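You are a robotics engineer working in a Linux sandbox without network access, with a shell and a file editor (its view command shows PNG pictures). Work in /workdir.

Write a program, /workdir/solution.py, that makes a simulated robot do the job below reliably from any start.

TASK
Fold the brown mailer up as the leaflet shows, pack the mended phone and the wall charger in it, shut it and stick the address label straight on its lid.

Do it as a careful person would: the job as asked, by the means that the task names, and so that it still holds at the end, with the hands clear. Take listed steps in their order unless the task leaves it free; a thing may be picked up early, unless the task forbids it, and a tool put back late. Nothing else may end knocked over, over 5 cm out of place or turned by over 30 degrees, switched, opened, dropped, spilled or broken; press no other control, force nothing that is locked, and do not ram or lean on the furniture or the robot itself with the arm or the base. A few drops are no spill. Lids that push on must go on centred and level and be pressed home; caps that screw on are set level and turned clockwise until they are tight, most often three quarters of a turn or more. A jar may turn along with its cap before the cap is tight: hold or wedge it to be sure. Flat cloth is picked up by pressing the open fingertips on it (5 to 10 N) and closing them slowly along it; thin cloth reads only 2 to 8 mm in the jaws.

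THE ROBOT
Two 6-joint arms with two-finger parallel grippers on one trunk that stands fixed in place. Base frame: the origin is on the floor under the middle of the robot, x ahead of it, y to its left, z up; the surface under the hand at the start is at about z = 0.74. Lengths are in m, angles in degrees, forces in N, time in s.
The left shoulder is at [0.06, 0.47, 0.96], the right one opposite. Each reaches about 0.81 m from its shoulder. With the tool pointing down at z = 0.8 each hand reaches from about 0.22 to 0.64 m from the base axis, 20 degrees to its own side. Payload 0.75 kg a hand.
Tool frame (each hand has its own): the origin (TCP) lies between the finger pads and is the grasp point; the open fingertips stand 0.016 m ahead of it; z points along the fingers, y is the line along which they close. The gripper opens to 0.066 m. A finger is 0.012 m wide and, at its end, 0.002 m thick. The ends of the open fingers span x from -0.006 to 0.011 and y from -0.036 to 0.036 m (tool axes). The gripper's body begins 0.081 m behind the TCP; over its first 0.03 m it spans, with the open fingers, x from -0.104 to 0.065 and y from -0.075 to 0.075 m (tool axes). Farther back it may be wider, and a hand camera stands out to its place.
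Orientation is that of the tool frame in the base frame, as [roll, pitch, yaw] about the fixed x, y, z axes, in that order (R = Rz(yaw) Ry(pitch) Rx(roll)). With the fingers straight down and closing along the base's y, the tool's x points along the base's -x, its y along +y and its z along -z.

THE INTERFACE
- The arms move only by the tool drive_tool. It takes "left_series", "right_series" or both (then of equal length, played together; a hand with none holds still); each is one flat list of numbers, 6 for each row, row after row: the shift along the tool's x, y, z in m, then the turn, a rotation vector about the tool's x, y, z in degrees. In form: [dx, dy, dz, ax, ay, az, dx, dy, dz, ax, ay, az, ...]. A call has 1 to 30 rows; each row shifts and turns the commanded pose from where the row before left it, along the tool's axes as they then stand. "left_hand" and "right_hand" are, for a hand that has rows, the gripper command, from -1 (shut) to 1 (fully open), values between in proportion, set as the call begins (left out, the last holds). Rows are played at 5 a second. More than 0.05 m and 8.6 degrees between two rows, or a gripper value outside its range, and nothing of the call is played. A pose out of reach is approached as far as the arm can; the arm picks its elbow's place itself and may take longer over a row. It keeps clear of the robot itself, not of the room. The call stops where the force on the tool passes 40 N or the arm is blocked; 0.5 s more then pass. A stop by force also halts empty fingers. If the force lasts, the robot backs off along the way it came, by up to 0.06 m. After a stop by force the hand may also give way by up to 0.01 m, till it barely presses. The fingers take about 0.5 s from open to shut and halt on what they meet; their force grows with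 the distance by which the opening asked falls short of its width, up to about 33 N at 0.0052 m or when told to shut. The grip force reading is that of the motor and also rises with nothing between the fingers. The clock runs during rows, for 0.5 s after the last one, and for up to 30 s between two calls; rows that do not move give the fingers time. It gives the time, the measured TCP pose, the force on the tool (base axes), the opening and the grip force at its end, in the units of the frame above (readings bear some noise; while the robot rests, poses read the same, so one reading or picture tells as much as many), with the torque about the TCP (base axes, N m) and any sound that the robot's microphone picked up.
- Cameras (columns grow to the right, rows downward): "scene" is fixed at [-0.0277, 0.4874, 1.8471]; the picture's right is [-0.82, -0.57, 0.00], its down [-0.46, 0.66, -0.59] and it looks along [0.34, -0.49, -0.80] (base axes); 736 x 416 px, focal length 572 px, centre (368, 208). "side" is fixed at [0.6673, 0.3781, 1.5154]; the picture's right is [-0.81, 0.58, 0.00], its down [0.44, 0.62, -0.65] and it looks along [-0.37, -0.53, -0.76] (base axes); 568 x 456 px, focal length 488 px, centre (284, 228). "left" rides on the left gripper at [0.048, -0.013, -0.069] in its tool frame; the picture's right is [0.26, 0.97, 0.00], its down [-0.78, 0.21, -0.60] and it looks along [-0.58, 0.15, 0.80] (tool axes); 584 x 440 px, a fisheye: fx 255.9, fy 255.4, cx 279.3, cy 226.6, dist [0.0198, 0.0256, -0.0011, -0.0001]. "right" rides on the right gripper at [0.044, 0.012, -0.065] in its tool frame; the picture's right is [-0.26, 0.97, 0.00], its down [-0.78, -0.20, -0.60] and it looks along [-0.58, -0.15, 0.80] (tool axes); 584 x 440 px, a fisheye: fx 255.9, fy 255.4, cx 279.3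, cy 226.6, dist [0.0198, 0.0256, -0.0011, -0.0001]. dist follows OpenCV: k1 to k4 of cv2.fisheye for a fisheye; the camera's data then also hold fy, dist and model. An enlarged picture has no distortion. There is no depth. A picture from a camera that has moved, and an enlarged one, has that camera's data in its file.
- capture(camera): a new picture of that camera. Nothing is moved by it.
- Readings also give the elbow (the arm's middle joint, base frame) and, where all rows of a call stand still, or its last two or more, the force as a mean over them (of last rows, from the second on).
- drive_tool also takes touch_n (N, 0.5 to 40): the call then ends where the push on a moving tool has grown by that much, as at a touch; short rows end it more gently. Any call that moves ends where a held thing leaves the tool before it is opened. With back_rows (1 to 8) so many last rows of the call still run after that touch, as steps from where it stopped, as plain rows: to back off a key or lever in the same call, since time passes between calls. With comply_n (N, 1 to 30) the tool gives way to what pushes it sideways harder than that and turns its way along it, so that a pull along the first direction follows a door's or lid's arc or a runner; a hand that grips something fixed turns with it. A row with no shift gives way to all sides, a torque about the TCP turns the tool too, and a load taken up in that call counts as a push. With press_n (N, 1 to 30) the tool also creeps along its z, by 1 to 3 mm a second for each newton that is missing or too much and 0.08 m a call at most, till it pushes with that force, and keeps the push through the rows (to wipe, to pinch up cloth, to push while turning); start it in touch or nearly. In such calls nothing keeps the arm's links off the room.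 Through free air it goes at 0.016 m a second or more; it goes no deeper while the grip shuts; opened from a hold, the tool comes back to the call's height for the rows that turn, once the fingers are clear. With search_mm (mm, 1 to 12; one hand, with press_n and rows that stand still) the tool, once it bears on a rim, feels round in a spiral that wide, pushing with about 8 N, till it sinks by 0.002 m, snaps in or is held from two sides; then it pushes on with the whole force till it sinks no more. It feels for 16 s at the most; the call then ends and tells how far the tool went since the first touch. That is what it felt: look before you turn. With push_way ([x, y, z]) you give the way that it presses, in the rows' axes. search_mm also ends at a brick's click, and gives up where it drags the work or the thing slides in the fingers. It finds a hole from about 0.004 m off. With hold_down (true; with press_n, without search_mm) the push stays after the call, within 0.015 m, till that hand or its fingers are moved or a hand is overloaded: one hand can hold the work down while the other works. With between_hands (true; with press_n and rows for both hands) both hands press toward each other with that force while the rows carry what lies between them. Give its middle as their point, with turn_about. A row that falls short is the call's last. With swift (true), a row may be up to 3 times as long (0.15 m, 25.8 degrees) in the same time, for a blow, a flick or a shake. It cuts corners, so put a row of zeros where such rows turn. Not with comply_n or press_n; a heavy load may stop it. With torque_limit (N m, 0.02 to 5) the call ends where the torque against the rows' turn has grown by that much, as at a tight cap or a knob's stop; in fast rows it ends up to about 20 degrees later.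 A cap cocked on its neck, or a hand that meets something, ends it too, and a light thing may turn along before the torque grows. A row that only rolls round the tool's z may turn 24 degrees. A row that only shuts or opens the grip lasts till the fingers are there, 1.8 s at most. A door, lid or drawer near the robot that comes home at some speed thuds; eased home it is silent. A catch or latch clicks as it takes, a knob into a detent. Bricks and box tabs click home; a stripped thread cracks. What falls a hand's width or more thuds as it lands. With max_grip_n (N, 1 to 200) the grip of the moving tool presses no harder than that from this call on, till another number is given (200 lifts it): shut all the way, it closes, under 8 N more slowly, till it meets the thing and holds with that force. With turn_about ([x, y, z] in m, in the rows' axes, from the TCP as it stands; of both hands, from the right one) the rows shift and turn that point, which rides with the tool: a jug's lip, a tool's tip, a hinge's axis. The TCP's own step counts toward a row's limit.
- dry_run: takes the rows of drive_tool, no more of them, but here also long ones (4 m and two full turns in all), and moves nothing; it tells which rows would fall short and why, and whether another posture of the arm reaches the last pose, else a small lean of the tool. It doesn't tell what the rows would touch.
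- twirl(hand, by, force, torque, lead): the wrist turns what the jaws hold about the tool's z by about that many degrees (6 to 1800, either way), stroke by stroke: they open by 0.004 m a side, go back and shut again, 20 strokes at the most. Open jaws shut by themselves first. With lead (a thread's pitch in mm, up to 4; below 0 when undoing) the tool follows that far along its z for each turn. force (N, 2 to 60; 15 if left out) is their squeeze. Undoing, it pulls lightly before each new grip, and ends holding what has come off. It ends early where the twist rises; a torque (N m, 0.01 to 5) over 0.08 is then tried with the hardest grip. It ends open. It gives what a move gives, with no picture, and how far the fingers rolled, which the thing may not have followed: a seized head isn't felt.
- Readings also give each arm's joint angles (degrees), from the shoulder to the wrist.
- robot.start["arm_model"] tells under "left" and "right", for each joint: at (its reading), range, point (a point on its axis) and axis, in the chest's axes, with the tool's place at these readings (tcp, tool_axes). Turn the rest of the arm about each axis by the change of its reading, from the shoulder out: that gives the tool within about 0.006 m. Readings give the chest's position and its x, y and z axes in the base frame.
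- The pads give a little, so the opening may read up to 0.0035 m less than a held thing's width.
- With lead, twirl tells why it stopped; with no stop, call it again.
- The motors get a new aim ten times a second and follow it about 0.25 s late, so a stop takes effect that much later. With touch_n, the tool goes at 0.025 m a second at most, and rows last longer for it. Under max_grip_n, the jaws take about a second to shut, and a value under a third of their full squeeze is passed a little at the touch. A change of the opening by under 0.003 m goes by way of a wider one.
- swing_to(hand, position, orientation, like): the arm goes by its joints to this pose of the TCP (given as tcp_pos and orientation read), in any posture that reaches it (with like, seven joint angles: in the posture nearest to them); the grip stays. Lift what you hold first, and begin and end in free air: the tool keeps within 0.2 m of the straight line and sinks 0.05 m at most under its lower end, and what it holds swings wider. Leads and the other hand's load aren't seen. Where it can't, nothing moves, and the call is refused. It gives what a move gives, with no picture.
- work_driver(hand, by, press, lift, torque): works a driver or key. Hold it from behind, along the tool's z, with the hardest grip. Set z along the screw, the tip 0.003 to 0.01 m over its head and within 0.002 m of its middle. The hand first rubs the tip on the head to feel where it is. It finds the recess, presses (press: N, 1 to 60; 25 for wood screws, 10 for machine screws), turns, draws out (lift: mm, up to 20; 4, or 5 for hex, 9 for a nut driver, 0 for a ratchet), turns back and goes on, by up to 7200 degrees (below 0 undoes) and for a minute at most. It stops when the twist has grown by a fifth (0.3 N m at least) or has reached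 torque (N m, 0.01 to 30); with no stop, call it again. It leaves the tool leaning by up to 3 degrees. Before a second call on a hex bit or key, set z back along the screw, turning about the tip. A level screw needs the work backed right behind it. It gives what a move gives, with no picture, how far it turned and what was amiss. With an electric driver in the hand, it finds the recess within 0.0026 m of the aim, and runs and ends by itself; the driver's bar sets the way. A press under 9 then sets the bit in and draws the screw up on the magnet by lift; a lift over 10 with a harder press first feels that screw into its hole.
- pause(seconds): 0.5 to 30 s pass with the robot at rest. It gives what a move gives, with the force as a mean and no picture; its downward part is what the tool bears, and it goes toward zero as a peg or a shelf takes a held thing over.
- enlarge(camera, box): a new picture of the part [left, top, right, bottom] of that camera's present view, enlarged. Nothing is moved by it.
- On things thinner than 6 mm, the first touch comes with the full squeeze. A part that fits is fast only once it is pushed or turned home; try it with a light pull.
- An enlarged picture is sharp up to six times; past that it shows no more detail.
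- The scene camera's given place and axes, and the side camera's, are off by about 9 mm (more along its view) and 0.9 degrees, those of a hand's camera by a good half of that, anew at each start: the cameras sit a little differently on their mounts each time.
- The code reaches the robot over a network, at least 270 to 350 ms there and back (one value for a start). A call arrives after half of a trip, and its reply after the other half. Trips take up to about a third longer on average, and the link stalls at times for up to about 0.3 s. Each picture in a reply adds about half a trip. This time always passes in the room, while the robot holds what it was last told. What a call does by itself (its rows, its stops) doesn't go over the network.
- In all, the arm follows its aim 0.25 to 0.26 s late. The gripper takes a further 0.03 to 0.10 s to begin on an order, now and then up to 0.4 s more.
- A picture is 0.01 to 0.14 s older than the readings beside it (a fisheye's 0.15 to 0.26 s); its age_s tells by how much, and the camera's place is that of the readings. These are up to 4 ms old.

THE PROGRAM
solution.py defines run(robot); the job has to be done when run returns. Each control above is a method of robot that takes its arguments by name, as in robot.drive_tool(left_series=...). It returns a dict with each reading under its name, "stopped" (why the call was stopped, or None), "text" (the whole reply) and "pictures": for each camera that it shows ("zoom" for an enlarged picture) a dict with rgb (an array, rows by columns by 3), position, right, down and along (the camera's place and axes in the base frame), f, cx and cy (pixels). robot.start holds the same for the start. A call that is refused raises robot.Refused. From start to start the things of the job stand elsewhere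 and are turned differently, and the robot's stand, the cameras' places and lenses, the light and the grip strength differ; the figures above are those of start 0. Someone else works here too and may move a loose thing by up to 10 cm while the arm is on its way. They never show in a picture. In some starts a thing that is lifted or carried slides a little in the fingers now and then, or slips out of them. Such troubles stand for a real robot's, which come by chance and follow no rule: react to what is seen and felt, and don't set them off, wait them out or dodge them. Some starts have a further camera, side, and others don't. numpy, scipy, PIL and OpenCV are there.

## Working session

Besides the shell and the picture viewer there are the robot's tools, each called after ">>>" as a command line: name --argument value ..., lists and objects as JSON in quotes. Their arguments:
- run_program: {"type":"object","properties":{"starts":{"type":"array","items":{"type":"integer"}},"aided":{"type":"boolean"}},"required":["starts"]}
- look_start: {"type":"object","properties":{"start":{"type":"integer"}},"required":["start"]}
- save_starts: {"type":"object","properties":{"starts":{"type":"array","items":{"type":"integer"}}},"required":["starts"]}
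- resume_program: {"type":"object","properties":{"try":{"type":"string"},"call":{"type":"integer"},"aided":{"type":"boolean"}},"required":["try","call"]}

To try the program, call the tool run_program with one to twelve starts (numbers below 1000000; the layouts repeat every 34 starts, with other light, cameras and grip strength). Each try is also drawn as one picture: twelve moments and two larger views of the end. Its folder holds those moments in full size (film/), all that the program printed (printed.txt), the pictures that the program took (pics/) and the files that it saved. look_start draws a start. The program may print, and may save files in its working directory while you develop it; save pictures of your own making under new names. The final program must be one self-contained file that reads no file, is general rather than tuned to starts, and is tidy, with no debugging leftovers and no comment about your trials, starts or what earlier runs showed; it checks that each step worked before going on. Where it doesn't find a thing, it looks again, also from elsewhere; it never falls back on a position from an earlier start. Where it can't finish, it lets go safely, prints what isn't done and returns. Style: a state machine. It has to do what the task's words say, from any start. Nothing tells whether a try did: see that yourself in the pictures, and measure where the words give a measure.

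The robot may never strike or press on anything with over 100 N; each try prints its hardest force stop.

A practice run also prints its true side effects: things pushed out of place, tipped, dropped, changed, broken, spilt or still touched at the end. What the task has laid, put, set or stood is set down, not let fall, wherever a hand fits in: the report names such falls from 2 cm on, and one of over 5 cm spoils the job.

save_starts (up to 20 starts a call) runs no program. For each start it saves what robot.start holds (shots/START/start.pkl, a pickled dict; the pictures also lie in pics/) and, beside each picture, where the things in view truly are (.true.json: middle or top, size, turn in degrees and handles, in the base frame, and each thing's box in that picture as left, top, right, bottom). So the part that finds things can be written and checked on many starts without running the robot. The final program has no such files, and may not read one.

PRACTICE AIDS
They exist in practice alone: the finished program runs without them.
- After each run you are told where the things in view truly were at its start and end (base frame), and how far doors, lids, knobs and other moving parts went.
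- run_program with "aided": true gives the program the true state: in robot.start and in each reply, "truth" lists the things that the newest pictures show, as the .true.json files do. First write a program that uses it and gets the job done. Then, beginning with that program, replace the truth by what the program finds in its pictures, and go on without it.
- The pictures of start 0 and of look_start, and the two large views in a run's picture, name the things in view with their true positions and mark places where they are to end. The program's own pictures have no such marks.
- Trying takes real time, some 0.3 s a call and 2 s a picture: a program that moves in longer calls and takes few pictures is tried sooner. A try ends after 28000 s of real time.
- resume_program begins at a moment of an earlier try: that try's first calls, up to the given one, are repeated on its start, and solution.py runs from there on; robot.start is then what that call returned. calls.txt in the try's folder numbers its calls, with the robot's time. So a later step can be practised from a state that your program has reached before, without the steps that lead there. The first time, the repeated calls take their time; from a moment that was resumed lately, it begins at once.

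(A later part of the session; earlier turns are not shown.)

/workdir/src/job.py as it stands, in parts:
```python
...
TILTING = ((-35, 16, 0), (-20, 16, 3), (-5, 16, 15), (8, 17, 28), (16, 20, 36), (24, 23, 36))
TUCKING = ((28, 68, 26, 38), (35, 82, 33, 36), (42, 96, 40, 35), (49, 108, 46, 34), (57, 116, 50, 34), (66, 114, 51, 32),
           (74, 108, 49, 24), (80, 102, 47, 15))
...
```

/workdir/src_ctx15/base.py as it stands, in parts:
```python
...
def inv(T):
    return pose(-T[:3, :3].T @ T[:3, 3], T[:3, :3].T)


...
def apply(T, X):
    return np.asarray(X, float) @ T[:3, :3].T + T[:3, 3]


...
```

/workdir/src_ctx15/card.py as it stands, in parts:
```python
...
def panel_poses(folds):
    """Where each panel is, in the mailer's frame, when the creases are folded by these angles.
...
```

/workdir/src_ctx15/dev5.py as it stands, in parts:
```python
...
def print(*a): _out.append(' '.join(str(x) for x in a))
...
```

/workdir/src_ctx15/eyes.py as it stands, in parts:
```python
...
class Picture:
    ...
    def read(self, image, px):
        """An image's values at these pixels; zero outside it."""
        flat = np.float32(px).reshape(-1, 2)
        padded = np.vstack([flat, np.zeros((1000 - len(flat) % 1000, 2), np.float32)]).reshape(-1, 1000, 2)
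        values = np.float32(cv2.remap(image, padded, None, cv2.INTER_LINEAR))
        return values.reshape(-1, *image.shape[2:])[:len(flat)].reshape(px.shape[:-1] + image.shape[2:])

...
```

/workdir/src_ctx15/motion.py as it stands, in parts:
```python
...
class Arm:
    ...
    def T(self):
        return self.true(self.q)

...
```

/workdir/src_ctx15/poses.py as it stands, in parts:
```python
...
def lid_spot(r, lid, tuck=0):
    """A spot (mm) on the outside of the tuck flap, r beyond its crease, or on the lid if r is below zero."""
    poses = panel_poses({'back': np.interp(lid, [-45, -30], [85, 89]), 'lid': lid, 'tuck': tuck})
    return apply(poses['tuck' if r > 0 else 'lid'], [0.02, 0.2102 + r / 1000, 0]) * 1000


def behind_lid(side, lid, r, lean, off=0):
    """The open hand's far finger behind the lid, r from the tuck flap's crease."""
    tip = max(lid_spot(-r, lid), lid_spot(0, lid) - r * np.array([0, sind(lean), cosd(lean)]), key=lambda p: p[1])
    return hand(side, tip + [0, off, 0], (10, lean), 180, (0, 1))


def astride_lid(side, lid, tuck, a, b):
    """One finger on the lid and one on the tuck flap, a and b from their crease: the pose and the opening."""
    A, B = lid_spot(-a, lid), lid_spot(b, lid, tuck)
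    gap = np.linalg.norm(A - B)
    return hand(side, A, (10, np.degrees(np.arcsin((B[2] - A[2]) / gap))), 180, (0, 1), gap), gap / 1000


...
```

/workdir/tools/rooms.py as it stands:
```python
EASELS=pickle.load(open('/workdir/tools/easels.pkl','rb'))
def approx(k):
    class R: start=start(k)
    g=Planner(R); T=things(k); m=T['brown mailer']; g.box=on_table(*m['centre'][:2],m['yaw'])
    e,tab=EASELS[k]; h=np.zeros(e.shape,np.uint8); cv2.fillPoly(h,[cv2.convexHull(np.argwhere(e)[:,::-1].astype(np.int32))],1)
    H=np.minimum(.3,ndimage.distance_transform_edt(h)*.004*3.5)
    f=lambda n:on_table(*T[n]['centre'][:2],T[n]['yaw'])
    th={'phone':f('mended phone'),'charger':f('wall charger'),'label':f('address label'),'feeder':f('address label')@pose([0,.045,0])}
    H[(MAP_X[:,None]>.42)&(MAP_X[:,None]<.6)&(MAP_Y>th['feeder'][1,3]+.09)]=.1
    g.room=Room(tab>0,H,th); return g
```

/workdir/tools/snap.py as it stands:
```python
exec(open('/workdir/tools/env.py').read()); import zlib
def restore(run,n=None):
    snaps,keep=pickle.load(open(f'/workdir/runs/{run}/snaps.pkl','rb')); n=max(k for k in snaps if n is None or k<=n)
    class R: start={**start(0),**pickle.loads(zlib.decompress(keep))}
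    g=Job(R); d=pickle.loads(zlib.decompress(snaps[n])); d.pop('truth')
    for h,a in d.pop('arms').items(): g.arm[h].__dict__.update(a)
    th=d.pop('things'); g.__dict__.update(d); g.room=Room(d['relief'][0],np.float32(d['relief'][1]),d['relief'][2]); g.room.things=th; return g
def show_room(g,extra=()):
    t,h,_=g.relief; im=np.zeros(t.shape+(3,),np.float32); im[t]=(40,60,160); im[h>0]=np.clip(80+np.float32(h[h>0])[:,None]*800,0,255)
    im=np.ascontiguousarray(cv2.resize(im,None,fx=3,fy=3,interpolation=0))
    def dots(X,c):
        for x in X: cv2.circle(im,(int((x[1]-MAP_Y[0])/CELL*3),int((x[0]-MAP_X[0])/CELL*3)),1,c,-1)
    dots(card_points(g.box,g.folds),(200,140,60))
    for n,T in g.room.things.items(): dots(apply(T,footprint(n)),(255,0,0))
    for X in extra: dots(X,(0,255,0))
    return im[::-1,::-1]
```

View /workdir/view/a.png

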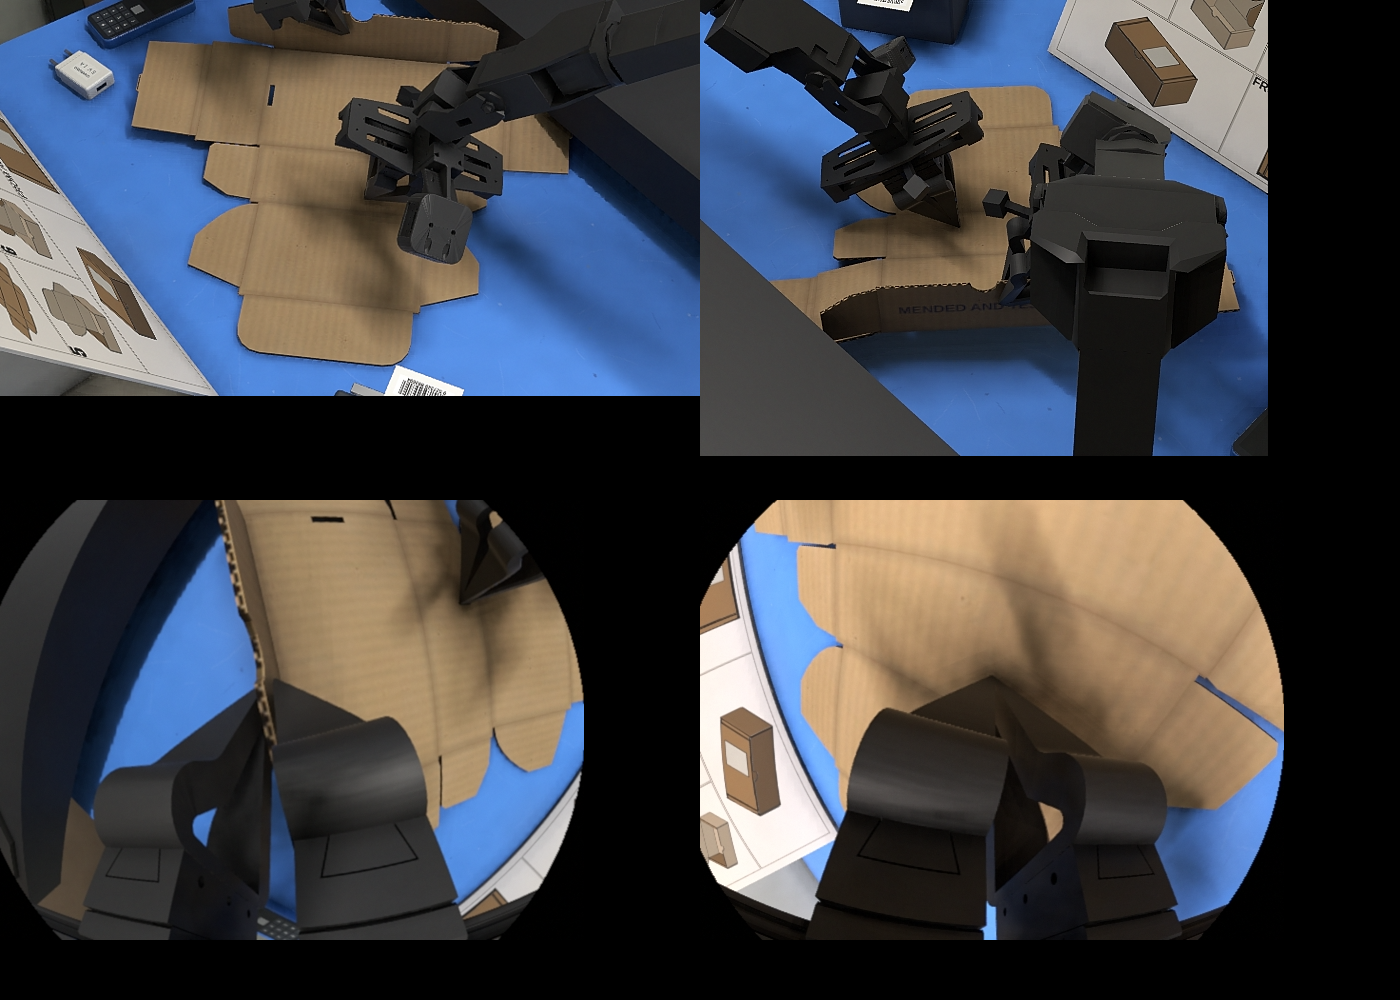

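```bash
cd /workdir; cat /tmp/s2.py; cat tools/env.py tools/sub.py tools/evt.py; cat tools/fake.py | head -60
```

```text
exec(open('/workdir/tools/env.py').read()); import zlib,re,glob
np.set_printoptions(precision=0,suppress=True)
def edge(T,gap,back,lid,tuck):
    E=apply(panel_poses({'back':back,'lid':lid,'tuck':tuck})['tuck'],[[.02,.2627,0]])
    L=apply(inv(T),E)[0]*1000; s=np.sign(T[1,1]); return np.array([-s*L[1]-gap/2,L[2]])   # beyond near finger's face, beyond its tip
for tuck in (50,57,64):
    print('plan tuck',tuck,[ (p[0],*edge(behind_lid('right',*p),66,89,p[0],tuck).round()) for p in TILTING])
for d in sorted(glob.glob('/workdir/runs/08[3-6]_start*')):
    try: txt=open(d+'/out.txt').read()
    except: continue
    m=re.search(r' #(\d+) lid 28 .* e\(\S+,(\S+)\) g(\S+)',txt)
    if not m: continue
    n1=int(m.group(1)); log,looks=pickle.load(open(d+'/log.pkl','rb')); snaps,keep=pickle.load(open(d+'/snaps.pkl','rb'))
    st=pickle.loads(zlib.decompress(keep)); L=[l for l in looks if l['pics'][0][0]<n1 and l['kind']=='look'][-1]; box=L['truth']['box']; o=''
    for n in range(n1,n1+4):
        if n not in snaps: continue
        dd=pickle.loads(zlib.decompress(snaps[n])); a=Arm('right',{**start(0),**st}); a.offset,a.base=dd['arms']['right']['offset'],dd['arms']['right']['base']
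        a.read([x for x in log if x[0]==n][0][3]); t=dd['truth']; g=lambda k:t[k]['now']
        o+=f" {edge(inv(box)@a.T,a.gap*1000,g('back wall'),g('lid'),g('tuck flap'))}"
    print(d[-11:],'STALL' if int(m.group(2))>8 else 'ok   ','rest',L['truth']['folds']['tuck'],o)
import sys,pickle,glob,json,time; RESUME=None
import os
for f in ('base','motion','shape','card','room','eyes','track','things','poses','bench','sight','plan','job'):
    if os.path.exists(f'/workdir/src/{f}.py'): exec(compile(open(f'/workdir/src/{f}.py').read(),f,'exec'))
np.set_printoptions(precision=3,suppress=True,linewidth=170)
def things(k):
    out={}
    for f in glob.glob(f'/workdir/shots/{k%34}/pics/*.true.json'):
        for t in json.load(open(f))['things']: out[t['name']]=t
    return out
def start(k): return pickle.load(open(f'/workdir/shots/{k}/start.pkl','rb'))
def sheet(ims,cols,w,path='/workdir/view/a.png'):
    ims=[np.ascontiguousarray(np.clip(i,0,255).astype(np.uint8)) for i in ims]; ims=[cv2.cvtColor(i,cv2.COLOR_GRAY2RGB) if i.ndim==2 else i for i in ims]
    ims=[cv2.resize(i,(w,int(w*i.shape[0]/i.shape[1])),interpolation=cv2.INTER_AREA) for i in ims]; h=max(i.shape[0] for i in ims)
    ims=[np.pad(i,((0,h-i.shape[0]),(0,0),(0,0))) for i in ims]; ims+=[ims[0]*0]*(-len(ims)%cols)
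    cv2.imwrite(path,np.vstack([np.hstack(ims[i:i+cols]) for i in range(0,len(ims),cols)])[...,::-1])
def tag(im,t): im=np.ascontiguousarray(np.clip(im,0,255).astype(np.uint8)); cv2.putText(im,str(t),(3,18),0,.6,(255,255,0),2); return im
def load_tour(d,noside=False):
    class R: start=pickle.load(open(d+'/start.pkl','rb'))
    if noside: R.start['pictures'].pop('side',None)
    g=Job(R); g.box=find_blank([g.picture(n,x) for n,x in g.cameras.items()])[1]; P=[]
    for n,q,balls,data in pickle.load(open(d+'/tour.pkl','rb')):
        if noside and n=='side': continue
        p=Picture(data,g.eye(n,q),balls); p.name,p.q,p.raw=n,q,data['rgb']; P.append(p)
    return g,P
def overlay(p,box,folds,reach=3,scale=1):
    im=cv2.resize(p.raw,None,fx=scale,fy=scale,interpolation=cv2.INTER_CUBIC).astype(np.float32); im[...,1]+=40*(1-cv2.resize(p.clear,None,fx=scale,fy=scale)); im=np.clip(im,0,255).astype(np.uint8)
    X,*_=edges_in_view(folds,apply(inv(box),p.T[:3,3]))
    for q in p.pixels(apply(box,X)): cv2.circle(im,tuple(((q.clip(-9,3000)+.5)*scale).astype(int)),1,(255,0,0),-1)
    return im
TOURS={int(d.split('start')[1]):d for d in glob.glob('/workdir/runs/071_*')}

def cal(k):
    g,P=load_tour(TOURS[k]); box,mount,arms=pickle.load(open(TOURS[k]+'/cal.pkl','rb'))
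    g.box,g.mount=box,mount
    for s,(o,b) in arms.items(): g.arm[s].offset,g.arm[s].base=o,b
    for p in P: p.T=g.eye(p.name,p.q)
    return g,P
_Pinit=Picture.__init__
def _pi(s,data,T,balls):
    if balls.shape[1]==4:
        balls=np.c_[balls,np.zeros(len(balls))]; n=len(FINGER_POINTS); per=36+2*n+len(PALM_POINTS)
        for a in (0,1):
            k=len(balls)-(2-a)*per+36; balls[k:k+2*n,3]=Arm('left',_S0).balls()[36,3]; balls[k:k+2*n,4]=np.repeat([1+2*a,2+2*a],n)
    _Pinit(s,data,T,balls)
Picture.__init__=_pi; _S0=start(0)
def sub(f,a,b,n=1):
    f='/workdir/src/'+f+'.py'; s=open(f).read(); assert s.count(a)>=1,(f,a[:60]); open(f,'w').write(s.replace(a,b) if n==0 else s.replace(a,b,n))
def cut(f,a,b,new):
    f='/workdir/src/'+f+'.py'; s=open(f).read(); i=s.index(a); j=s.index(b,i); open(f,'w').write(s[:i]+new+s[j:])
# python3 tools/evt.py RUN [noside] : tracker on all logged looks
exec(open('/workdir/tools/looks.py').read())
np.set_printoptions(precision=1)
noside='noside' in sys.argv; ALL='all' in sys.argv
for run in [a for a in sys.argv[1:] if a[0]=='0']:
    L=looks(run); T=0; D=[]
    for l in L:
        if l['kind']!='look' or None in l['files']: continue
        P=pics(l,noside); t1=time.time(); f=track(P,l['box'],snapped(l['folds']),l['creases'],l['near']); T+=time.time()-t1; e=np.vstack([f.edges(),f.areas()]).sum(1)
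        d,bad=diff(l,f.box,f.folds,6); B,F=true_state(l); bad={k:v for k,v in bad.items() if not(k[1:] in('top','inner','fear') and l['state']=='fold_sides' and abs(v[0]-v[1])<13)}; bad.update({abbr(k)+'?':(round(f.folds[k]),round(F[k])) for k in NAMES if k not in l['truth']['fresh'] and abs(f.folds[k]-F[k])>12 and abs(f.folds[k]-l['folds'][k])>8}); D.append(d)
        if ALL or bad or np.abs(d/[2.5,2.5,1]).max()>1 or e[1]/e[0]<.45: print(l['i'],l['state'],[abbr(c) for c in l['creases']][:4],l['near'] or '',d,bad,f'n{e[0]:.0f} f{e[1]/e[0]:.2f} b{e[2]/e[3]:.3f}')
    print(run,len(D),'looks',f'{T:.0f}s','rms',np.sqrt(np.mean(np.square(D),0)),'median',np.median(np.abs(D),0))
exec(open('/workdir/tools/env.py').read()); exec(open('/workdir/tools/rooms.py').read())
import traceback
V='-v' in sys.argv
_print=print
def print(*a):
    if V: _print('   ',*a)
    elif a[0] in('aside',): G.notes.append('aside '+a[1])
    elif a[0]=='route': G.notes.append(f'r{a[1]}/{a[2]}')
    elif a[0]=='room' and 'crease_front' in callers(): G.notes.append(f'{a[1]}{(where(G.box) if a[2] is None else a[2])[2]:.0f}/{a[3]}')
    elif a[0]=='room' and a[3]<4: G.notes.append(f'{G.state}:m{a[3]}')
def callers(): return [f.name for f in traceback.extract_stack()]
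def fit_face(P,n,T): return T,.9
class Fake(Job):
    def st(s,*a): pass
    def look(s,*a,**k): s.held=s.grasp(s.holder)[1] if s.holder else None
    def find(s,n,**k): return s.room.things[n]
    def label_in_hand(s,g): return np.eye(4),1
    def pictures_of(s,X): return []
    def found(s,*a): pass
    def lies_in_box(s,n,f,l): s.packed.append(n); s.room.things.pop(n); return True
    def let_go(s):
        if s.holder: s.folds['front']=50 if 'crease_back'==callers()[-3] else 82
        Job.let_go(s)
    def fetch(s,n): s.notes.append('fetch '+n); Job.fetch(s,n)
    def close(s,side,gap,most=200,wait=2):
        c=callers(); a=s.arm[side]; a.grip=gap; a.load=None
        if gap==0: gap=SIZES[s.cur][1] if 'pick' in c else .002
        if 'lever' in c and gap==.042: gap=.0517
        a.gap=gap; s.rows+=wait+3; return gap
    def pick(s,n,l): s.cur=n; Job.pick(s,n,l)
    def lead(s,aims,grip=None,force=None,free=False,wait=0,sliding=False,**o):
        n=max(map(len,aims.values())); s.rows+=n+wait+4; c=callers()
        for h,g in (grip or {}).items():
            if g!=s.arm[h].grip: s.arm[h].gap=g
            s.arm[h].grip=g
        for h,f in (force or {}).items(): s.arm[h].force=np.array(f,float)
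        for i in range(n):
            for h,p in aims.items(): s.arm[h].q=s.arm[h].aim=p[i]
            for h in aims:
                a=s.arm[h]; b=s.arm[OTHER[h]]; P=hand_points(a.T,a.gap); C=hand_points(a.true(a.drive(a.q,a.force)+SAG*a.chain.weight(a.q)),a.gap)
                m={'stand':np.maximum(C[:,0]-.179,C[:,2]-.86).min(),'obst':s.room.clearance(P,['label']*('take_label' in c)+([s.cur] if 'pick' in c else [])+list(GOODS)*('fetch' in c)).min(),
                   'hands':hand_distance(b.T,b.gap,P).min()-float(os.environ.get('HM',.004)),'table':P[56:,2].min()-TABLE-.005,'ease':a.ease(a.T[None])[0]/1000}
                for k,v in m.items():
                    key=f"{s.state}/{[x for x in c if x not in('lead','go','work','callers')][-1]}:{h[0]}:{k}"
                    if v<-.0015: s.bad[key]=min(s.bad.get(key,0),round(v*1000))
for k in [int(a) for a in sys.argv[1:] if a!='-v']:
    a=approx(k); G=g=Fake(a.robot); g.box,g.room=a.box,a.room; g.rows=0; g.bad={}; g.notes=[]; g.state='clear_table'; t=time.time(); g.cur=''
    for h,arm in g.arm.items(): arm.q=arm.aim=arm.posture(g.parking(h))
    n=0
    while g.state!=os.environ.get('END','done'):
        print(g.state)
        try: g.state=getattr(g,g.state)()
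        except Again:
            n+=1
            if n>9: g.notes.append('LOOP'); break
        except Exception as e:
            g.notes.append(f'FAIL {g.state} {[(f.name,f.lineno) for f in traceback.extract_tb(e.__traceback__)][1:]} {e!r}'); break
    _print(k,f'{g.rows/5:.0f}s cpu{time.time()-t:.0f}',g.notes,g.bad,flush=True)
```

```bash
cd /workdir; export OMP_NUM_THREADS=1; cat > /tmp/s3.py <<'E'
exec(open('/workdir/tools/env.py').read())
np.set_printoptions(precision=0,suppress=True)
def edge(T,gap,back,lid,tuck):
    E=apply(panel_poses({'back':back,'lid':lid,'tuck':tuck})['tuck'],[[.02,.2627,0]])
    L=apply(inv(T),E)[0]*1000; s=np.sign(T[1,1]); return np.array([-s*L[1]-gap/2,L[2]])   # beyond near finger's face, beyond its tip
NEW=((-35,16,0),(-20,15,3),(-5,13,15),(6,12,28),(15,12,36),(22,13,38),(26,19,37))
for name,TT in (('old',TILTING),('new',NEW)):
  for tuck in (44,50,57,64,70):
    print(name,tuck,[ (p[0],*map(int,edge(behind_lid('right',*p),66,89,p[0],tuck).round())) for p in TT], [(p[0],*map(int,edge(astride_lid('right',*p)[0],astride_lid('right',*p)[1]*1000,89,p[0],tuck).round()),round(astride_lid('right',*p)[1]*1000)) for p in TUCKING[:2]])
for p in NEW: T=behind_lid('right',*p); print(p,T[:3,3]*1000,lid_spot(-p[1],p[0]))
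for p in TUCKING: T,g=astride_lid('right',*p); print(p,T[:3,3]*1000,round(g*1000),np.degrees(np.arcsin(-T[1,2])))
E
python3 /tmp/s3.py; python3 /tmp/s2.py; grep -A12 "shut" runs/086_start11/out.txt | head -60
```

```text
old 44 [(-35, -56, -69), (-20, -43, -63), (-5, -21, -48), (8, -4, -24), (16, 2, -8), (24, 5, 0)] [(28, 18, -14, 55), (35, 23, -22, 54)]
old 50 [(-35, -50, -68), (-20, -38, -61), (-5, -18, -43), (8, -3, -19), (16, 2, -3), (24, 4, 5)] [(28, 17, -9, 55), (35, 23, -16, 54)]
old 57 [(-35, -44, -67), (-20, -33, -57), (-5, -15, -38), (8, -3, -12), (16, 0, 3), (24, 2, 11)] [(28, 16, -3, 55), (35, 22, -10, 54)]
old 64 [(-35, -38, -64), (-20, -28, -53), (-5, -13, -32), (8, -3, -6), (16, -2, 9), (24, -1, 17)] [(28, 14, 3, 55), (35, 21, -4, 54)]
old 70 [(-35, -33, -62), (-20, -24, -49), (-5, -11, -27), (8, -4, -1), (16, -4, 14), (24, -4, 21)] [(28, 12, 8, 55), (35, 19, 1, 54)]
new 44 [(-35, -56, -69), (-20, -43, -62), (-5, -22, -45), (6, -8, -22), (15, -4, -4), (22, -3, 5), (26, 2, 5)] [(28, 18, -14, 55), (35, 23, -22, 54)]
new 50 [(-35, -50, -68), (-20, -38, -60), (-5, -19, -40), (6, -7, -17), (15, -4, 1), (22, -4, 10), (26, 0, 11)] [(28, 17, -9, 55), (35, 23, -16, 54)]
new 57 [(-35, -44, -67), (-20, -33, -56), (-5, -16, -35), (6, -6, -11), (15, -6, 7), (22, -7, 16), (26, -2, 16)] [(28, 16, -3, 55), (35, 22, -10, 54)]
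new 64 [(-35, -38, -64), (-20, -28, -52), (-5, -13, -29), (6, -6, -4), (15, -8, 13), (22, -9, 22), (26, -5, 22)] [(28, 14, 3, 55), (35, 21, -4, 54)]
new 70 [(-35, -33, -62), (-20, -24, -48), (-5, -12, -24), (6, -7, 1), (15, -10, 18), (22, -12, 26), (26, -9, 26)] [(28, 12, 8, 55), (35, 19, 1, 54)]
(-35, 16, 0) [ 20.  82. 123.] [ 20. 106. 126.]
(-20, 15, 3) [ 20.  56. 140.] [ 20.  84. 139.]
(-5, 13, 15) [ 21.  31. 155.] [ 20.  63. 146.]
(6, 12, 28) [ 23.  17. 163.] [ 20.  46. 148.]
(15, 12, 36) [ 23.   6. 165.] [ 20.  33. 146.]
(22, 13, 38) [ 23.  -3. 162.] [ 20.  23. 142.]
(26, 19, 37) [ 23.  -7. 153.] [ 20.  20. 134.]
(28, 68, 26, 38) [ 22.  -5. 137.] 55 21.679569097588377
(35, 82, 33, 36) [ 21. -10. 122.] 54 12.714496607648577
(42, 96, 40, 35) [ 20. -12. 108.] 52 5.001298531183944
(49, 108, 46, 34) [ 20. -11.  97.] 50 -0.8089135849440385
(57, 116, 50, 34) [ 19. -12.  86.] 49 -7.687502101636563
(66, 114, 51, 32) [ 19. -15.  76.] 50 -13.216753509702215
(74, 108, 49, 24) [ 19. -20.  71.] 49 -12.615634183723712
(80, 102, 47, 15) [ 19. -23.  68.] 48 -8.653351281766737
plan tuck 50 [(-35, np.float64(-50.0), np.float64(-68.0)), (-20, np.float64(-38.0), np.float64(-61.0)), (-5, np.float64(-18.0), np.float64(-43.0)), (8, np.float64(-3.0), np.float64(-19.0)), (16, np.float64(2.0), np.float64(-3.0)), (24, np.float64(4.0), np.float64(5.0))]
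plan tuck 57 [(-35, np.float64(-44.0), np.float64(-67.0)), (-20, np.float64(-33.0), np.float64(-57.0)), (-5, np.float64(-15.0), np.float64(-38.0)), (8, np.float64(-3.0), np.float64(-12.0)), (16, np.float64(0.0), np.float64(3.0)), (24, np.float64(2.0), np.float64(11.0))]
plan tuck 64 [(-35, np.float64(-38.0), np.float64(-64.0)), (-20, np.float64(-28.0), np.float64(-53.0)), (-5, np.float64(-13.0), np.float64(-32.0)), (8, np.float64(-3.0), np.float64(-6.0)), (16, np.float64(-2.0), np.float64(9.0)), (24, np.float64(-1.0), np.float64(17.0))]
085_start24 STALL rest 58.2  [-1. -6.] [-1. -6.] [-1. -6.] [-1. -6.]
085_start25 STALL rest 58.8  [-0. -9.] [-0. -9.] [-0. -9.] [-0. -9.]
/085_start4 ok    rest 58.5  [10.  4.] [11.  7.] [10.  9.] [11. 15.]
/085_start7 ok    rest 59.8  [-3. -6.] [-0. -1.] [-1.  3.] [-2.  8.]
/086_start0 STALL rest 58.3  [-2. -5.] [-2. -4.] [-2. -5.] [-5. -7.]
/086_start1 ok    rest 58.6  [11.  6.] [12.  8.] [10. 11.] [10. 15.]
086_start10 STALL rest 58.2  [ -2. -10.] [ -2. -10.] [ -1. -11.] [ -1. -12.]
086_start11 STALL rest 57.0  [ -5. -12.] [ -5. -12.] [ -5. -13.] [ -5. -14.]
086_start12 STALL rest 58.5  [-3. -6.] [-3. -6.] [-3. -6.] [-4. -6.]
086_start13 ok    rest 59.8  [11.  5.] [12.  8.] [11. 10.] [10. 14.]
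/086_start2 STALL rest 58.1  [-0. -9.] [-0. -9.] [ -0. -10.] [ -0. -10.]
/086_start3 ok    rest 59.1  [ -3. -11.] [-2. -6.] [-2. -1.] [0. 5.]
086_start30 ok    rest 57.8  [ 1. -7.] [ 3. -3.] [2. 0.] [3. 7.]
/086_start6 STALL rest 59.0  [-0. -2.] [ 0. -2.] [-0. -3.] [-0. -3.]
/086_start8 STALL rest 57.9  [-3. -7.] [-2. -6.] [-2. -7.] [-2. -6.]
== #803 t1252 shut
  #807 look93 b0.81 lid>-41/0.8 tuck>56/0.7
room right None 11
  #811 look94 b0.78 Linner>82
 #818 lid 28 F0.3 r 22,-1,151 e(0,4,15) g62.9/10 box(-1,-4,-1) Rwing=93 lid=12 back=91 tuck=61 front=87
 #819 lid 35 F0.3 r 21,-4,144 e(-0,6,22) g60.8/9 box(-2,-4,-1) tuck=72
 #820 lid 42 F0.3 r 21,-2,129 e(0,10,20) g59.5/10 box(-2,-5,-2) tuck=91
 #821 lid 49 F0.9 r 21,-0,114 e(1,11,17) g56.5/9 box(-2,-5,-2) lid=16 tuck=106
 #822 lid 57 F1.5 r 20,-2,101 e(1,10,15) g52.9/8 box(-3,-6,-3) lid=22 tuck=117
 #823 lid 66 F2.1 r 20,-5,95 e(1,11,19) g52.0/9 box(-3,-7,-3) lid=27 tuck=120
 #824 lid 74 F3.0 r 19,-5,89 e(-0,14,18) g52.6/12 box(-3,-7,-3) lid=31 tuck=122
 #825 lid 80 F2.6 r 15,-25,78 e(-4,-2,10) g50.2/5 box(-6,-33,-3) lid=36 tuck=135
  #838 look95 b0.79 mv(-0,-45,2) lid>-2/0.9 tuck>73 Rwing>78
  !! [('shut', 2434), ('expect', 2015)] Rwing=74 lid=-3 tuck=72 Ltop=91 Linner=89
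shut: the lid stands at -0 degrees
== #847 t1322 shut
  #851 look98 b0.80 lid>-2/0.9 tuck>72/1.0
room right [362.5 -20.  -90. ] 16
drag 1 [('l', array([-86.,   0.]), 0.06), ('r', array([86.,  0.]), 0.06)] 16
  #859 look100 b0.64 Rtop>83
  !! [('shut', 2405), ('make_room', 1718), ('move', 1823)] box(-0,-8,-3) Rwing=76
shut: something is in the way of the right hand
  #869 look101 b0.75 mv(0,-6,-3)
  #875 look102 b0.83 Rinner>84
== #875 t1386 shut
  #879 look103 b0.82 lid>-1/0.9 tuck>71/0.9
room right [ 325. -100.  -90.] 16
drag 1 [('l', array([-86.,   0.]), 0.06), ('r', array([86.,  0.]), 0.06)] 16
  !! [('shut', 2405), ('make_room', 1718), ('move', 1823)] box(0,-2,-0) 
shut: something is in the way of the right hand
== #903 t1437 shut
  #907 look108 b0.83 lid>-2/0.9 tuck>73/0.9
room right None 16
 #917 lid 28 F0.3 r 21,-5,136 e(-1,1,-0) g54.9/1 lid=23 tuck=76
 #918 lid 35 F0.3 r 21,-7,126 e(0,3,3) g54.9/1 box(1,-3,-2) Rtop=92 tuck=93
 #919 lid 42 F0.3 r 21,-6,115 e(0,6,6) g54.9/1 box(1,-3,-2) lid=26 Rtop=95 tuck=107 Rinner=84
 #920 lid 49 F0.8 r 19,-2,106 e(-1,10,9) g50.4/2 box(1,-3,-2) tuck=122
 #921 lid 57 F1.6 r 18,0,99 e(-1,12,13) g51.2/3 box(1,-4,-3) 
 #922 lid 66 F2.2 r 18,-5,87 e(-1,10,11) g65.3/6 box(1,-7,-3) tuck=97
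 #923 lid 74 F3.0 r 18,-5,85 e(-1,15,14) g61.8/11 box(2,-9,-5) tuck=74
 #924 lid 80 F4.0 r 18,-4,86 e(-1,19,18) g62.8/13 box(1,-9,-4) lid=23
 #925 lid 80 F4.0 r 18,-4,86 e(-1,19,18) g62.8/13 box(1,-9,-4) 
 #926 lid 80 F4.0 r 18,-4,86 e(-1,19,18) g62.8/13 box(1,-9,-4) 
--
  !! [('shut', 2425)] box(1,-9,-5) 
shut: the lid does not go down
  #928 STOP stopped in row 2 (right hand): the held thing left the tool; the commanded pose is now the
  #936 look110 b0.47 mv(1,-34,-7) tuck>79 OFF(-0,-9,-0.0) BAD{'lid': (0, 9), 'tuck': (79, 72)}
route 47 -6
  #942 look111 b0.84 mv(2,8,-1) tuck>70
== #942 t1512 end {'Rwing': 74, 'Rbear': 90, 'lid': 5, 'back': 91, 'Router': 90, 'Rtop': 95, 'Lfear': 89, 'tuck': 68, 'Rinner': 84, 'Ltop': 90, 'Louter': 90, 'Linner': 89, 'front': 87, 'Lbear': 90, 'Lwing': 91, 'Rfear': 89}
```

```bash
cd /workdir; grep -h " lid 28 " runs/08[3-6]*/out.txt | cut -c1-110; echo; for k in 9 13; do grep -A60 "fold_wings" runs/086_start$k/out.txt | cut -c1-130 | head -75; done
```

```text
 #904 lid 28 F0.3 r 22,-2,150 e(0,3,14) g63.3/9 back=91 front=88 lid=15 tuck=62 Rwing=92
 #869 lid 28 F0.3 r 23,-2,149 e(2,4,13) g64.2/10 back=91 lid=15 tuck=61 Rwing=90
 #794 lid 28 F0.3 r 22,-7,140 e(0,-2,4) g57.2/1 back=91 lid=24 Rwing=92 tuck=66
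 #772 lid 28 F0.3 r 22,-5,138 e(1,-0,2) g59.9/1 box(1,-2,-1) front=86 lid=27 tuck=70 Rwing=92
 #777 lid 28 F0.3 r 22,0,149 e(-0,6,12) g62.8/10 Ltop=91 Linner=89 Lwing=89 back=90 lid=15 front=86 tuck=69 Rw
 #882 lid 28 F0.3 r 22,-6,139 e(0,-1,2) g54.9/1 back=89 front=87 lid=28 Rwing=90 tuck=66
 #857 lid 28 F0.3 r 25,-1,150 e(3,4,14) g63.2/10 box(-1,-2,-1) back=91 Rwing=91 lid=13 tuck=61
 #818 lid 28 F0.3 r 22,-1,151 e(0,4,15) g62.9/10 box(-1,-4,-1) Rwing=93 lid=12 back=91 tuck=61 front=87
 #917 lid 28 F0.3 r 21,-5,136 e(-1,1,-0) g54.9/1 lid=23 tuck=76
 #797 lid 28 F0.3 r 25,-1,150 e(4,4,14) g63.0/9 box(-1,-3,-1) Ltop=91 Linner=89 Lwing=88 back=89 front=85 lid=
 #952 lid 28 F0.3 r 20,-8,140 e(-1,-2,3) g55.1/1 lid=30 back=88 tuck=62 Rwing=91 front=86
 #1077 lid 28 F0.3 r 22,0,150 e(0,5,13) g64.0/10 back=91 lid=14 tuck=61
 #1106 lid 28 F0.3 r 21,-6,141 e(-1,-1,4) g57.1/0 Lwing=90 lid=25 Rwing=92 tuck=65
 #1015 lid 28 F0.3 r 24,-7,140 e(2,-1,3) g55.1/1 front=87 Rwing=93 lid=28 tuck=65
 #854 lid 28 F0.3 r 22,-2,150 e(0,4,13) g63.0/9 back=91 lid=15 Rwing=92 tuck=67
 #868 lid 28 F0.3 r 25,1,151 e(3,7,14) g62.5/12 box(-0,-2,-1) back=91 lid=12 tuck=67 Rwing=90 front=86

== #806 t1277 fold_wings
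  #810 look93 b0.79 lid>-1/0.8 Lwing>1/0.7
room left [ 350. -100.  -90.] 16
 #821 20 F1.5 l -118,33,104 e(-1,-3,2) g0.0/26 box(-2,0,1,t3) Lwing=22
 #822 45 F1.3 l -110,15,101 e(-1,-4,2) g0.0/26 box(-2,1,1,t3) Lwing=48
 #823 70 F1.2 l -95,5,99 e(-1,-2,2) g0.0/26 box(-2,1,0,t3) Lwing=70
 #824 100 F1.5 l -77,8,104 e(-3,-3,-1) g0.0/26 box(-1,1,-0,t3) Lwing=94
 #825 130 F1.7 l -60,34,109 e(-4,2,-1) g0.0/25 box(-0,1,-1,t2) Lwing=122 lid=-8
 #826 160 F1.7 l -47,50,106 e(-5,1,-1) g0.0/26 box(-0,2,-1) Lwing=152
 #827 172 F1.5 l -42,60,107 e(-4,3,1) g0.0/26 box(-0,2,-1) Lwing=171
  #832 look95 b0.71 Lwing>89/0.7
  #836 look96 b0.70 lid>-1/0.6 Rwing>-1/0.4
room left None 15
  #844 look97 b0.75 front>88/0.9
room right None 16
 #860 20 F1.6 r 118,34,102 e(2,0,-1) g0.0/26 box(-1,-1,0,t1) back=84 Rwing=24 Lwing=89 lid=-3
 #861 45 F1.4 r 110,15,98 e(0,-2,-1) g0.0/25 box(-1,-1,0,t1) Rwing=40
 #862 70 F1.4 r 96,5,97 e(1,-1,-0) g0.0/26 Rwing=62
 #863 100 F1.4 r 75,11,102 e(1,-1,-3) g0.0/26 Rwing=89
 #865 130 F1.9 r 55,30,107 e(-0,-4,-3) g0.0/26 box(-2,-1,2) Rwing=112 lid=-16
 #867 160 F2.4 r 39,45,105 e(-2,-4,-3) g0.0/26 box(-2,-1,2) Ltop=90 Linner=89 Rwing=134 lid=-25
 #868 172 F2.6 r 36,52,103 e(-2,-4,-3) g0.0/26 box(-2,-1,1) Rwing=141 lid=-29
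  #873 look100 b0.77 lid>-12 Rwing>79/0.9
  !! [('fold_wings', 2326), ('expect', 2015)] Rwing=77
fold_wings: the right wing stands at 79 degrees
== #888 t1421 fold_wings
  #892 look103 b0.80 lid>-13/0.9 Rwing>79/0.9
room left [412.5 -60.  -90. ] 16
room left [412.5 -60.  -90. ] 16
  #919 look107 b0.78 front>89/0.8
room right None 16
 #937 100 F1.3 r 68,19,112 e(-5,-5,-0) g0.0/26 Rwing=85 lid=-15
 #938 130 F1.1 r 47,39,115 e(-7,-7,1) g0.0/26 Rwing=110 lid=-30
 #939 160 F1.2 r 34,56,110 e(-7,-5,2) g0.0/26 Rwing=128 lid=-41
 #940 172 F1.4 r 30,63,107 e(-8,-5,2) g0.0/26 Rwing=133 lid=-46
  #945 look110 b0.79 lid>-22 Rwing>79/0.9
  !! [('fold_wings', 2326), ('expect', 2015)] Rwing=77
fold_wings: the right wing stands at 79 degrees
== #959 t1535 fold_wings
  #963 look113 b0.77 lid>-22/0.8 Rwing>79/0.9
room left None 16
room right None 16
 #979 100 F1.3 r 69,29,116 e(-4,-3,-0) g0.0/26 Rwing=83 lid=-24
 #980 130 F1.1 r 48,50,116 e(-6,-4,1) g0.0/26 Rwing=107 lid=-41
 #981 160 F1.1 r 35,66,109 e(-5,-3,3) g0.0/25 Rwing=124 lid=-52
 #982 172 F1.2 r 32,72,105 e(-7,-3,3) g0.0/26 Rwing=130 lid=-57
  #987 look116 b0.80 lid>-28 Rwing>79/0.9
  !! [('fold_wings', 2326), ('expect', 2015)] Rwing=77
fold_wings: the right wing stands at 79 degrees
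== #1001 t1608 fold_wings
  #1005 look119 b0.78 lid>-28/0.8 Rwing>79/0.9
room left [337.5  -0.  -90. ] 16
room left [337.5  -0.  -90. ] 16
route 24 -3
  #1032 look123 b0.82 front>90/0.9
room right None 16
 #1050 100 F1.3 r 70,36,119 e(-3,-3,0) g0.0/26 Rwing=84 lid=-30
 #1051 130 F1.2 r 51,60,117 e(-3,-2,2) g0.0/26 Rwing=106 lid=-49
 #1052 160 F1.1 r 37,74,108 e(-4,-1,3) g0.0/26 Rwing=124 lid=-59
 #1053 172 F1.1 r 33,78,103 e(-5,-2,4) g0.0/25 Rwing=130 lid=-63
  #1058 look126 b0.80 Rwing>79/0.9
  !! [('fold_wings', 2326), ('expect', 2015)] Rwing=77
fold_wings: the right wing stands at 79 degrees
== #1072 t1728 end {'Lfear': 89, 'Louter': 90, 'front': 90, 'Ltop': 89, 'Linner': 90, 'Rinner': 90, 'Lbear': 89, 'back': 83, 'Rbea
== #728 t1136 fold_wings
  #731 look87 b0.61 lid>0/0.5 Lwing>1/0.8
room left None 13
 #735 20 F1.6 l -115,36,106 e(1,0,3) g0.0/23 box(-0,-1,0,t2) Lwing=16
 #736 45 F1.4 l -106,19,103 e(2,0,4) g0.0/24 box(-0,-1,0,t3) Lwing=44
 #737 70 F1.3 l -93,9,101 e(2,3,4) g0.0/24 box(-0,-1,0,t3) Lwing=70
 #738 100 F1.3 l -74,14,104 e(-0,3,-0) g0.0/24 box(0,-1,-1,t2) Lwing=101
 #739 130 F1.3 l -59,37,109 e(-3,5,-1) g0.0/24 box(1,-0,-2,t2) Lwing=131 lid=-4
 #740 160 F1.1 l -43,52,108 e(-1,3,1) g0.0/24 box(1,-0,-2) Lwing=162
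 #741 172 F1.0 l -38,58,106 e(0,0,0) g0.0/24 box(1,-0,-2) Lwing=172
  #744 look88 b0.51 Lwing>92/0.5
  #746 look89 b0.52 lid>-0/0.3 Rwing>44/0.0
room left None 14
  #753 look90 b0.66 front>90/0.7 BAD{'Rwing': (45, 1)}
  #758 look91 b0.80 Rwing>1
room right None 16
 #768 45 F1.1 r 106,12,101 e(-3,-6,2) g0.0/23 box(2,-1,-0) Lwing=92 lid=-0 back=84
 #769 70 F0.8 r 93,2,99 e(-2,-4,2) g0.0/23 box(2,-1,-0) 
 #770 100 F0.7 r 72,11,106 e(-1,-2,2) g0.0/23 box(2,-1,-0) 
 #771 130 F0.7 r 55,32,111 e(0,-2,1) g0.0/24 box(2,-1,-0) 
 #772 160 F0.7 r 43,50,109 e(2,0,1) g0.0/24 box(2,-1,-0) 
 #773 172 F0.6 r 39,57,107 e(1,-0,1) g0.0/24 box(2,-1,-0) lid=-6 Rwing=-3
  peek right wing 0.27
  #780 look93 b0.74 Rwing>5/0.3
  !! [('fold_wings', 2326), ('expect', 2015)] box(2,-0,-0) 
fold_wings: the right wing stands at 5 degrees
== #794 t1266 fold_wings
  #798 look96 b0.74 lid>-1/0.8 Rwing>-1/0.8
room left [412.5 -80.  -90. ] 16
room left [412.5 -80.  -90. ] 16
  #822 look100 b0.61 front>91/0.5
room right None 16
 #838 20 F1.6 r 117,35,103 e(-1,-0,0) g0.3/24 box(2,0,-0,t3) lid=-1 Rwing=19
 #839 45 F1.4 r 107,18,99 e(-2,-0,0) g0.3/24 box(2,1,-0,t3) Rwing=47
 #840 70 F1.3 r 94,7,98 e(-1,1,1) g0.3/24 box(2,0,-1,t3) Rwing=70
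 #841 100 F1.2 r 72,13,103 e(-2,1,-1) g0.3/24 box(0,1,0,t2) Rwing=101
 #842 130 F1.2 r 57,34,108 e(1,1,-2) g0.3/24 box(0,0,1,t2) lid=-4 Rwing=129
 #843 160 F1.2 r 43,50,107 e(0,1,-0) g0.3/24 Rwing=158
 #844 172 F1.1 r 38,58,106 e(-0,0,0) g0.3/23 Rwing=172
  #848 look103 b0.70 Rwing>93/0.6
== #848 t1366 fold_tuck
  #851 look104 b0.70 lid>-0/0.6 tuck>-1/0.4
room right None 16
  #865 look105 b0.70 lid>-45/0.6 tuck>60/0.5
== #865 t1403 pack
  #871 find107 phone [ 520.4 -238.2 -117.5] c0.00 err(6,-1,-8,-1.7)
  #871 find108 phone [ 414.3 -150.1  179.4] c0.27 err(-104,92,-8,61.4)
  #874 find109 phone [ 520.9 -239.4 -118.7] c0.75 err(5,-1,-8,-0.5)
room 0 None 10
  #881 look110 b0.62 front>91/0.5
  #884 find111 phone [ 519.3 -240.2 -118.7] c0.62 err(4,-0,-8,-0.5)
  #906 packed113 phone [408.  -75.5 -90.6] c0.40 err(3,1,-8,0.4) inbox[ 3.1  0.7 11. ] 181.0 t0
  #913 find115 charger [ 261.  -280.5    1.3] c0.49 err(-10,-1,-9,-1.5)
room 0 None 16
  #918 find116 charger [ 259.5 -280.     0.6] c0.72 err(-9,-1,-9,-0.8)
  #939 packed118 charger [411.5 -76.  -90.5] c0.59 err(-6,0,-9,-0.7) inbox[-6.   3.5 28. ] 180.0 t0
== #940 t1529 shut
  #943 look119 b0.69 lid>-44/0.6 tuck>52/0.5
room right None 15
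  #946 look120 b0.57 BAD{'tuck': (51, 60)}
route 17 -2
 #952 lid 28 F0.3 r 20,-8,140 e(-1,-2,3) g55.1/1 lid=30 back=88 tuck=62 Rwing=91 front=86
 #953 lid 35 F0.3 r 20,-12,125 e(-1,-2,3) g55.2/1 lid=36 tuck=76
 #954 lid 42 F0.3 r 19,-14,111 e(-2,-3,2) g55.0/0 lid=43 tuck=88
 #955 lid 49 F0.3 r 16,-18,99 e(-3,-6,3) g50.9/3 lid=51 tuck=96
 #956 lid 57 F0.3 r 16,-20,89 e(-3,-8,3) g50.4/2 lid=58 tuck=100
 #957 lid 66 F0.3 r 16,-23,79 e(-3,-7,3) g50.4/1 lid=66
 #958 lid 74 F0.3 r 16,-25,72 e(-3,-6,1) g50.4/1 lid=75 tuck=97
 #959 lid 80 F0.3 r 16,-27,69 e(-3,-5,1) g50.3/0 lid=78
  #971 look121 b0.84 lid>92/0.9
== #971 t1593 take_label
  #974 look122 b0.84 lid>92/0.9
  #977 find123 label [376.1 338.  -98.7] c0.91 err(-2,2,0,-0.5)
room (0, 0) [400. -60. -90.] 16
drag 1 [('r', array([0., 0.]), 0.06)] 16
```

```bash
cd /workdir; export OMP_NUM_THREADS=1; cat tools/looks.py; grep -n "look10[6-9]\|look11" runs/086_start10/out.txt | cut -c1-200; grep -h -o " b0\.[0-9][0-9]" runs/08[3-6]*/out.txt | sort | uniq -c | awk '{printf "%s:%s ",$2,$1}'
```

```text
exec(open('/workdir/tools/snap.py').read())
_L={}
def looks(run):
    if run not in _L:
        log,L=pickle.load(open(f'/workdir/runs/{run}/log.pkl','rb'))
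        files=sorted((f for f in glob.glob(f'/workdir/runs/{run}/pics/*.png') if not os.path.basename(f).startswith('000')),key=lambda f:int(os.path.basename(f).split('_')[0]))
        F=dict(zip([n for n,c,a,r in log if c in('capture','enlarge')],files))
        for i,l in enumerate(L): l['files']=[F.get(p[0]) for p in l['pics']]; l['run']=run; l['i']=i; l['n']=l['pics'][-1][0]
        _L[run]=L
    return _L[run]
def pics(l,noside=False):
    P=[]
    for (n,name,q,T,balls,meta),f in zip(l['pics'],l['files']):
        if noside and name=='side': continue
        raw=cv2.imread(f)[...,::-1]; p=Picture({**meta,'rgb':raw},T,balls); p.name,p.q,p.raw=name,q,raw; P.append(p)
    return P
def true_state(l):
    t=l['truth']; f={**l['folds'],**t['folds'],'floor':t['tilt']*(t['tilt']>4)}; return t['box'],f
def abbr(k): return k.replace('left ','L').replace('right ','R').replace('front ear','fear').replace('back ear','bear')
def draw(fit,scale=1):
    ims=[]
    for v,s in fit.views():
        im=cv2.resize(v.raw,None,fx=scale,fy=scale,interpolation=cv2.INTER_CUBIC).astype(np.float32); im[...,1]+=25*(1.-cv2.resize(v.clear,None,fx=scale,fy=scale)); im=np.clip(im,0,255).astype(np.uint8)
        e=match_edges(v,fit.box,fit.folds,int(np.clip(1.5*s+1,3,20)))
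        for q,w in zip(v.pixels(e.X),e.strength): cv2.circle(im,tuple(((q.clip(-9,3000)+.5)*scale).astype(int)),1,(0,255,0) if w>.3 else (255,0,0),-1)
        ims.append(tag(im,v.name))
    return ims
def diff(l,box,folds,tol=4):
    B,F=true_state(l); d=where(inv(B)@box)*[1e3,1e3,1]
    return d,{abbr(k):(round(folds[k]),round(F[k])) for k in l['truth']['fresh']+['floor'] if abs(folds[k]-F[k])>tol}
def snapped(F): return {k:0 if abs(v)<3.5 else v for k,v in F.items()}
210:  #847 look106 b0.78 lid>-40/0.8 tuck>58/0.7
228:  #880 look108 b0.07 mv(56,-110,18) tuck>99 Louter>52 Ltop>38 Linner>70 Lbear>-30 Lwing>44 Rwing>8 OFF(-10,-61,-39.2) BAD{'Louter': (52, 90), 'Ltop': (38, 88), 'Lbear': (-30, 90), 'Linner': (70, 9
230:  #888 look109 b0.26 mv(22,-118,-33) lid>-34 tuck>67 Lwing>29 Rwing>44 OFF(-35,-37,-90.0) BAD{'back': (82, 91), 'Lwing': (29, 91), 'lid': (-34, -4)}
234:  #895 look110 b0.25 mv(22,-118,-33) Lwing>25 Rwing>44 OFF(-35,-37,-89.9) BAD{'Lwing': (25, 91), 'lid': (-35, -4), 'tuck': (63, 70)}
236:  #901 look111 b0.25 mv(21,-119,-33) tuck>66 Lwing>28 Rwing>44 OFF(-38,-37,-89.9) BAD{'back': (84, 91), 'Lwing': (28, 91), 'lid': (-35, -4)}
240:  #908 look112 b0.27 mv(22,-118,-33) tuck>70 Lwing>36 OFF(-36,-37,-90.0) BAD{'Rwing': (91, 50), 'Lwing': (36, 91), 'lid': (-41, -4)}
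242:  #914 look113 b0.25 mv(21,-120,-33) lid>-34 tuck>66 Lwing>28 Rwing>44 OFF(-38,-37,-89.9) BAD{'back': (83, 91), 'Lwing': (28, 91), 'lid': (-34, -4)}
247:  #920 look114 b0.20 mv(21,-119,-32) lid>-36/0.1 tuck>63/0.2 OFF(-37,-37,-89.7) BAD{'Rwing': (91, 50), 'lid': (-36, -4)}
251:  #927 look115 b0.26 mv(22,-118,-33) lid>-34 tuck>65 Lwing>28 Rwing>44 OFF(-35,-37,-89.9) BAD{'back': (83, 91), 'Lwing': (28, 91), 'lid': (-34, -4)}
253:  #933 look116 b0.25 mv(20,-119,-33) lid>-34 tuck>65 Lwing>25 Rwing>44 OFF(-37,-36,-89.9) BAD{'back': (84, 91), 'Lwing': (25, 91), 'lid': (-34, -4)}
257:  #940 look117 b0.24 mv(22,-117,-33) Lwing>25 Rwing>44 OFF(-35,-37,-89.2) BAD{'Lwing': (25, 91), 'lid': (-36, -4), 'tuck': (62, 70)}
259:  #946 look118 b0.27 mv(20,-120,-32) tuck>70 Lwing>34 Rwing>44 OFF(-38,-37,-89.8) BAD{'back': (82, 91), 'Lwing': (34, 91), 'lid': (-36, -4)}
263:  #953 look119 b0.27 mv(22,-118,-33) tuck>71 Lwing>36 Rwing>44 OFF(-35,-37,-89.5) BAD{'back': (84, 91), 'Lwing': (36, 91), 'lid': (-41, -4)}
b0.07:1 b0.12:1 b0.14:3 b0.15:1 b0.16:2 b0.17:2 b0.18:6 b0.19:7 b0.20:4 b0.21:5 b0.22:1 b0.23:1 b0.24:5 b0.25:5 b0.26:3 b0.27:7 b0.47:1 b0.51:1 b0.52:1 b0.57:1 b0.58:1 b0.61:2 b0.62:3 b0.64:3 b0.65:2 b0.66:9 b0.67:9 b0.68:9 b0.69:9 b0.70:18 b0.71:21 b0.72:12 b0.73:12 b0.74:25 b0.75:25 b0.76:26 b0.77:29 b0.78:30 b0.79:26 b0.80:37 b0.81:41 b0.82:26 b0.83:40 b0.84:37 b0.85:29 b0.86:38 b0.87:36 b0.88:37 b0.89:43 b0.90:36 b0.91:54 b0.92:52 b0.93:68 b0.94:60 b0.95:34 b0.96:67 b0.97:85 b0.98:80 b0.99:18 
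```

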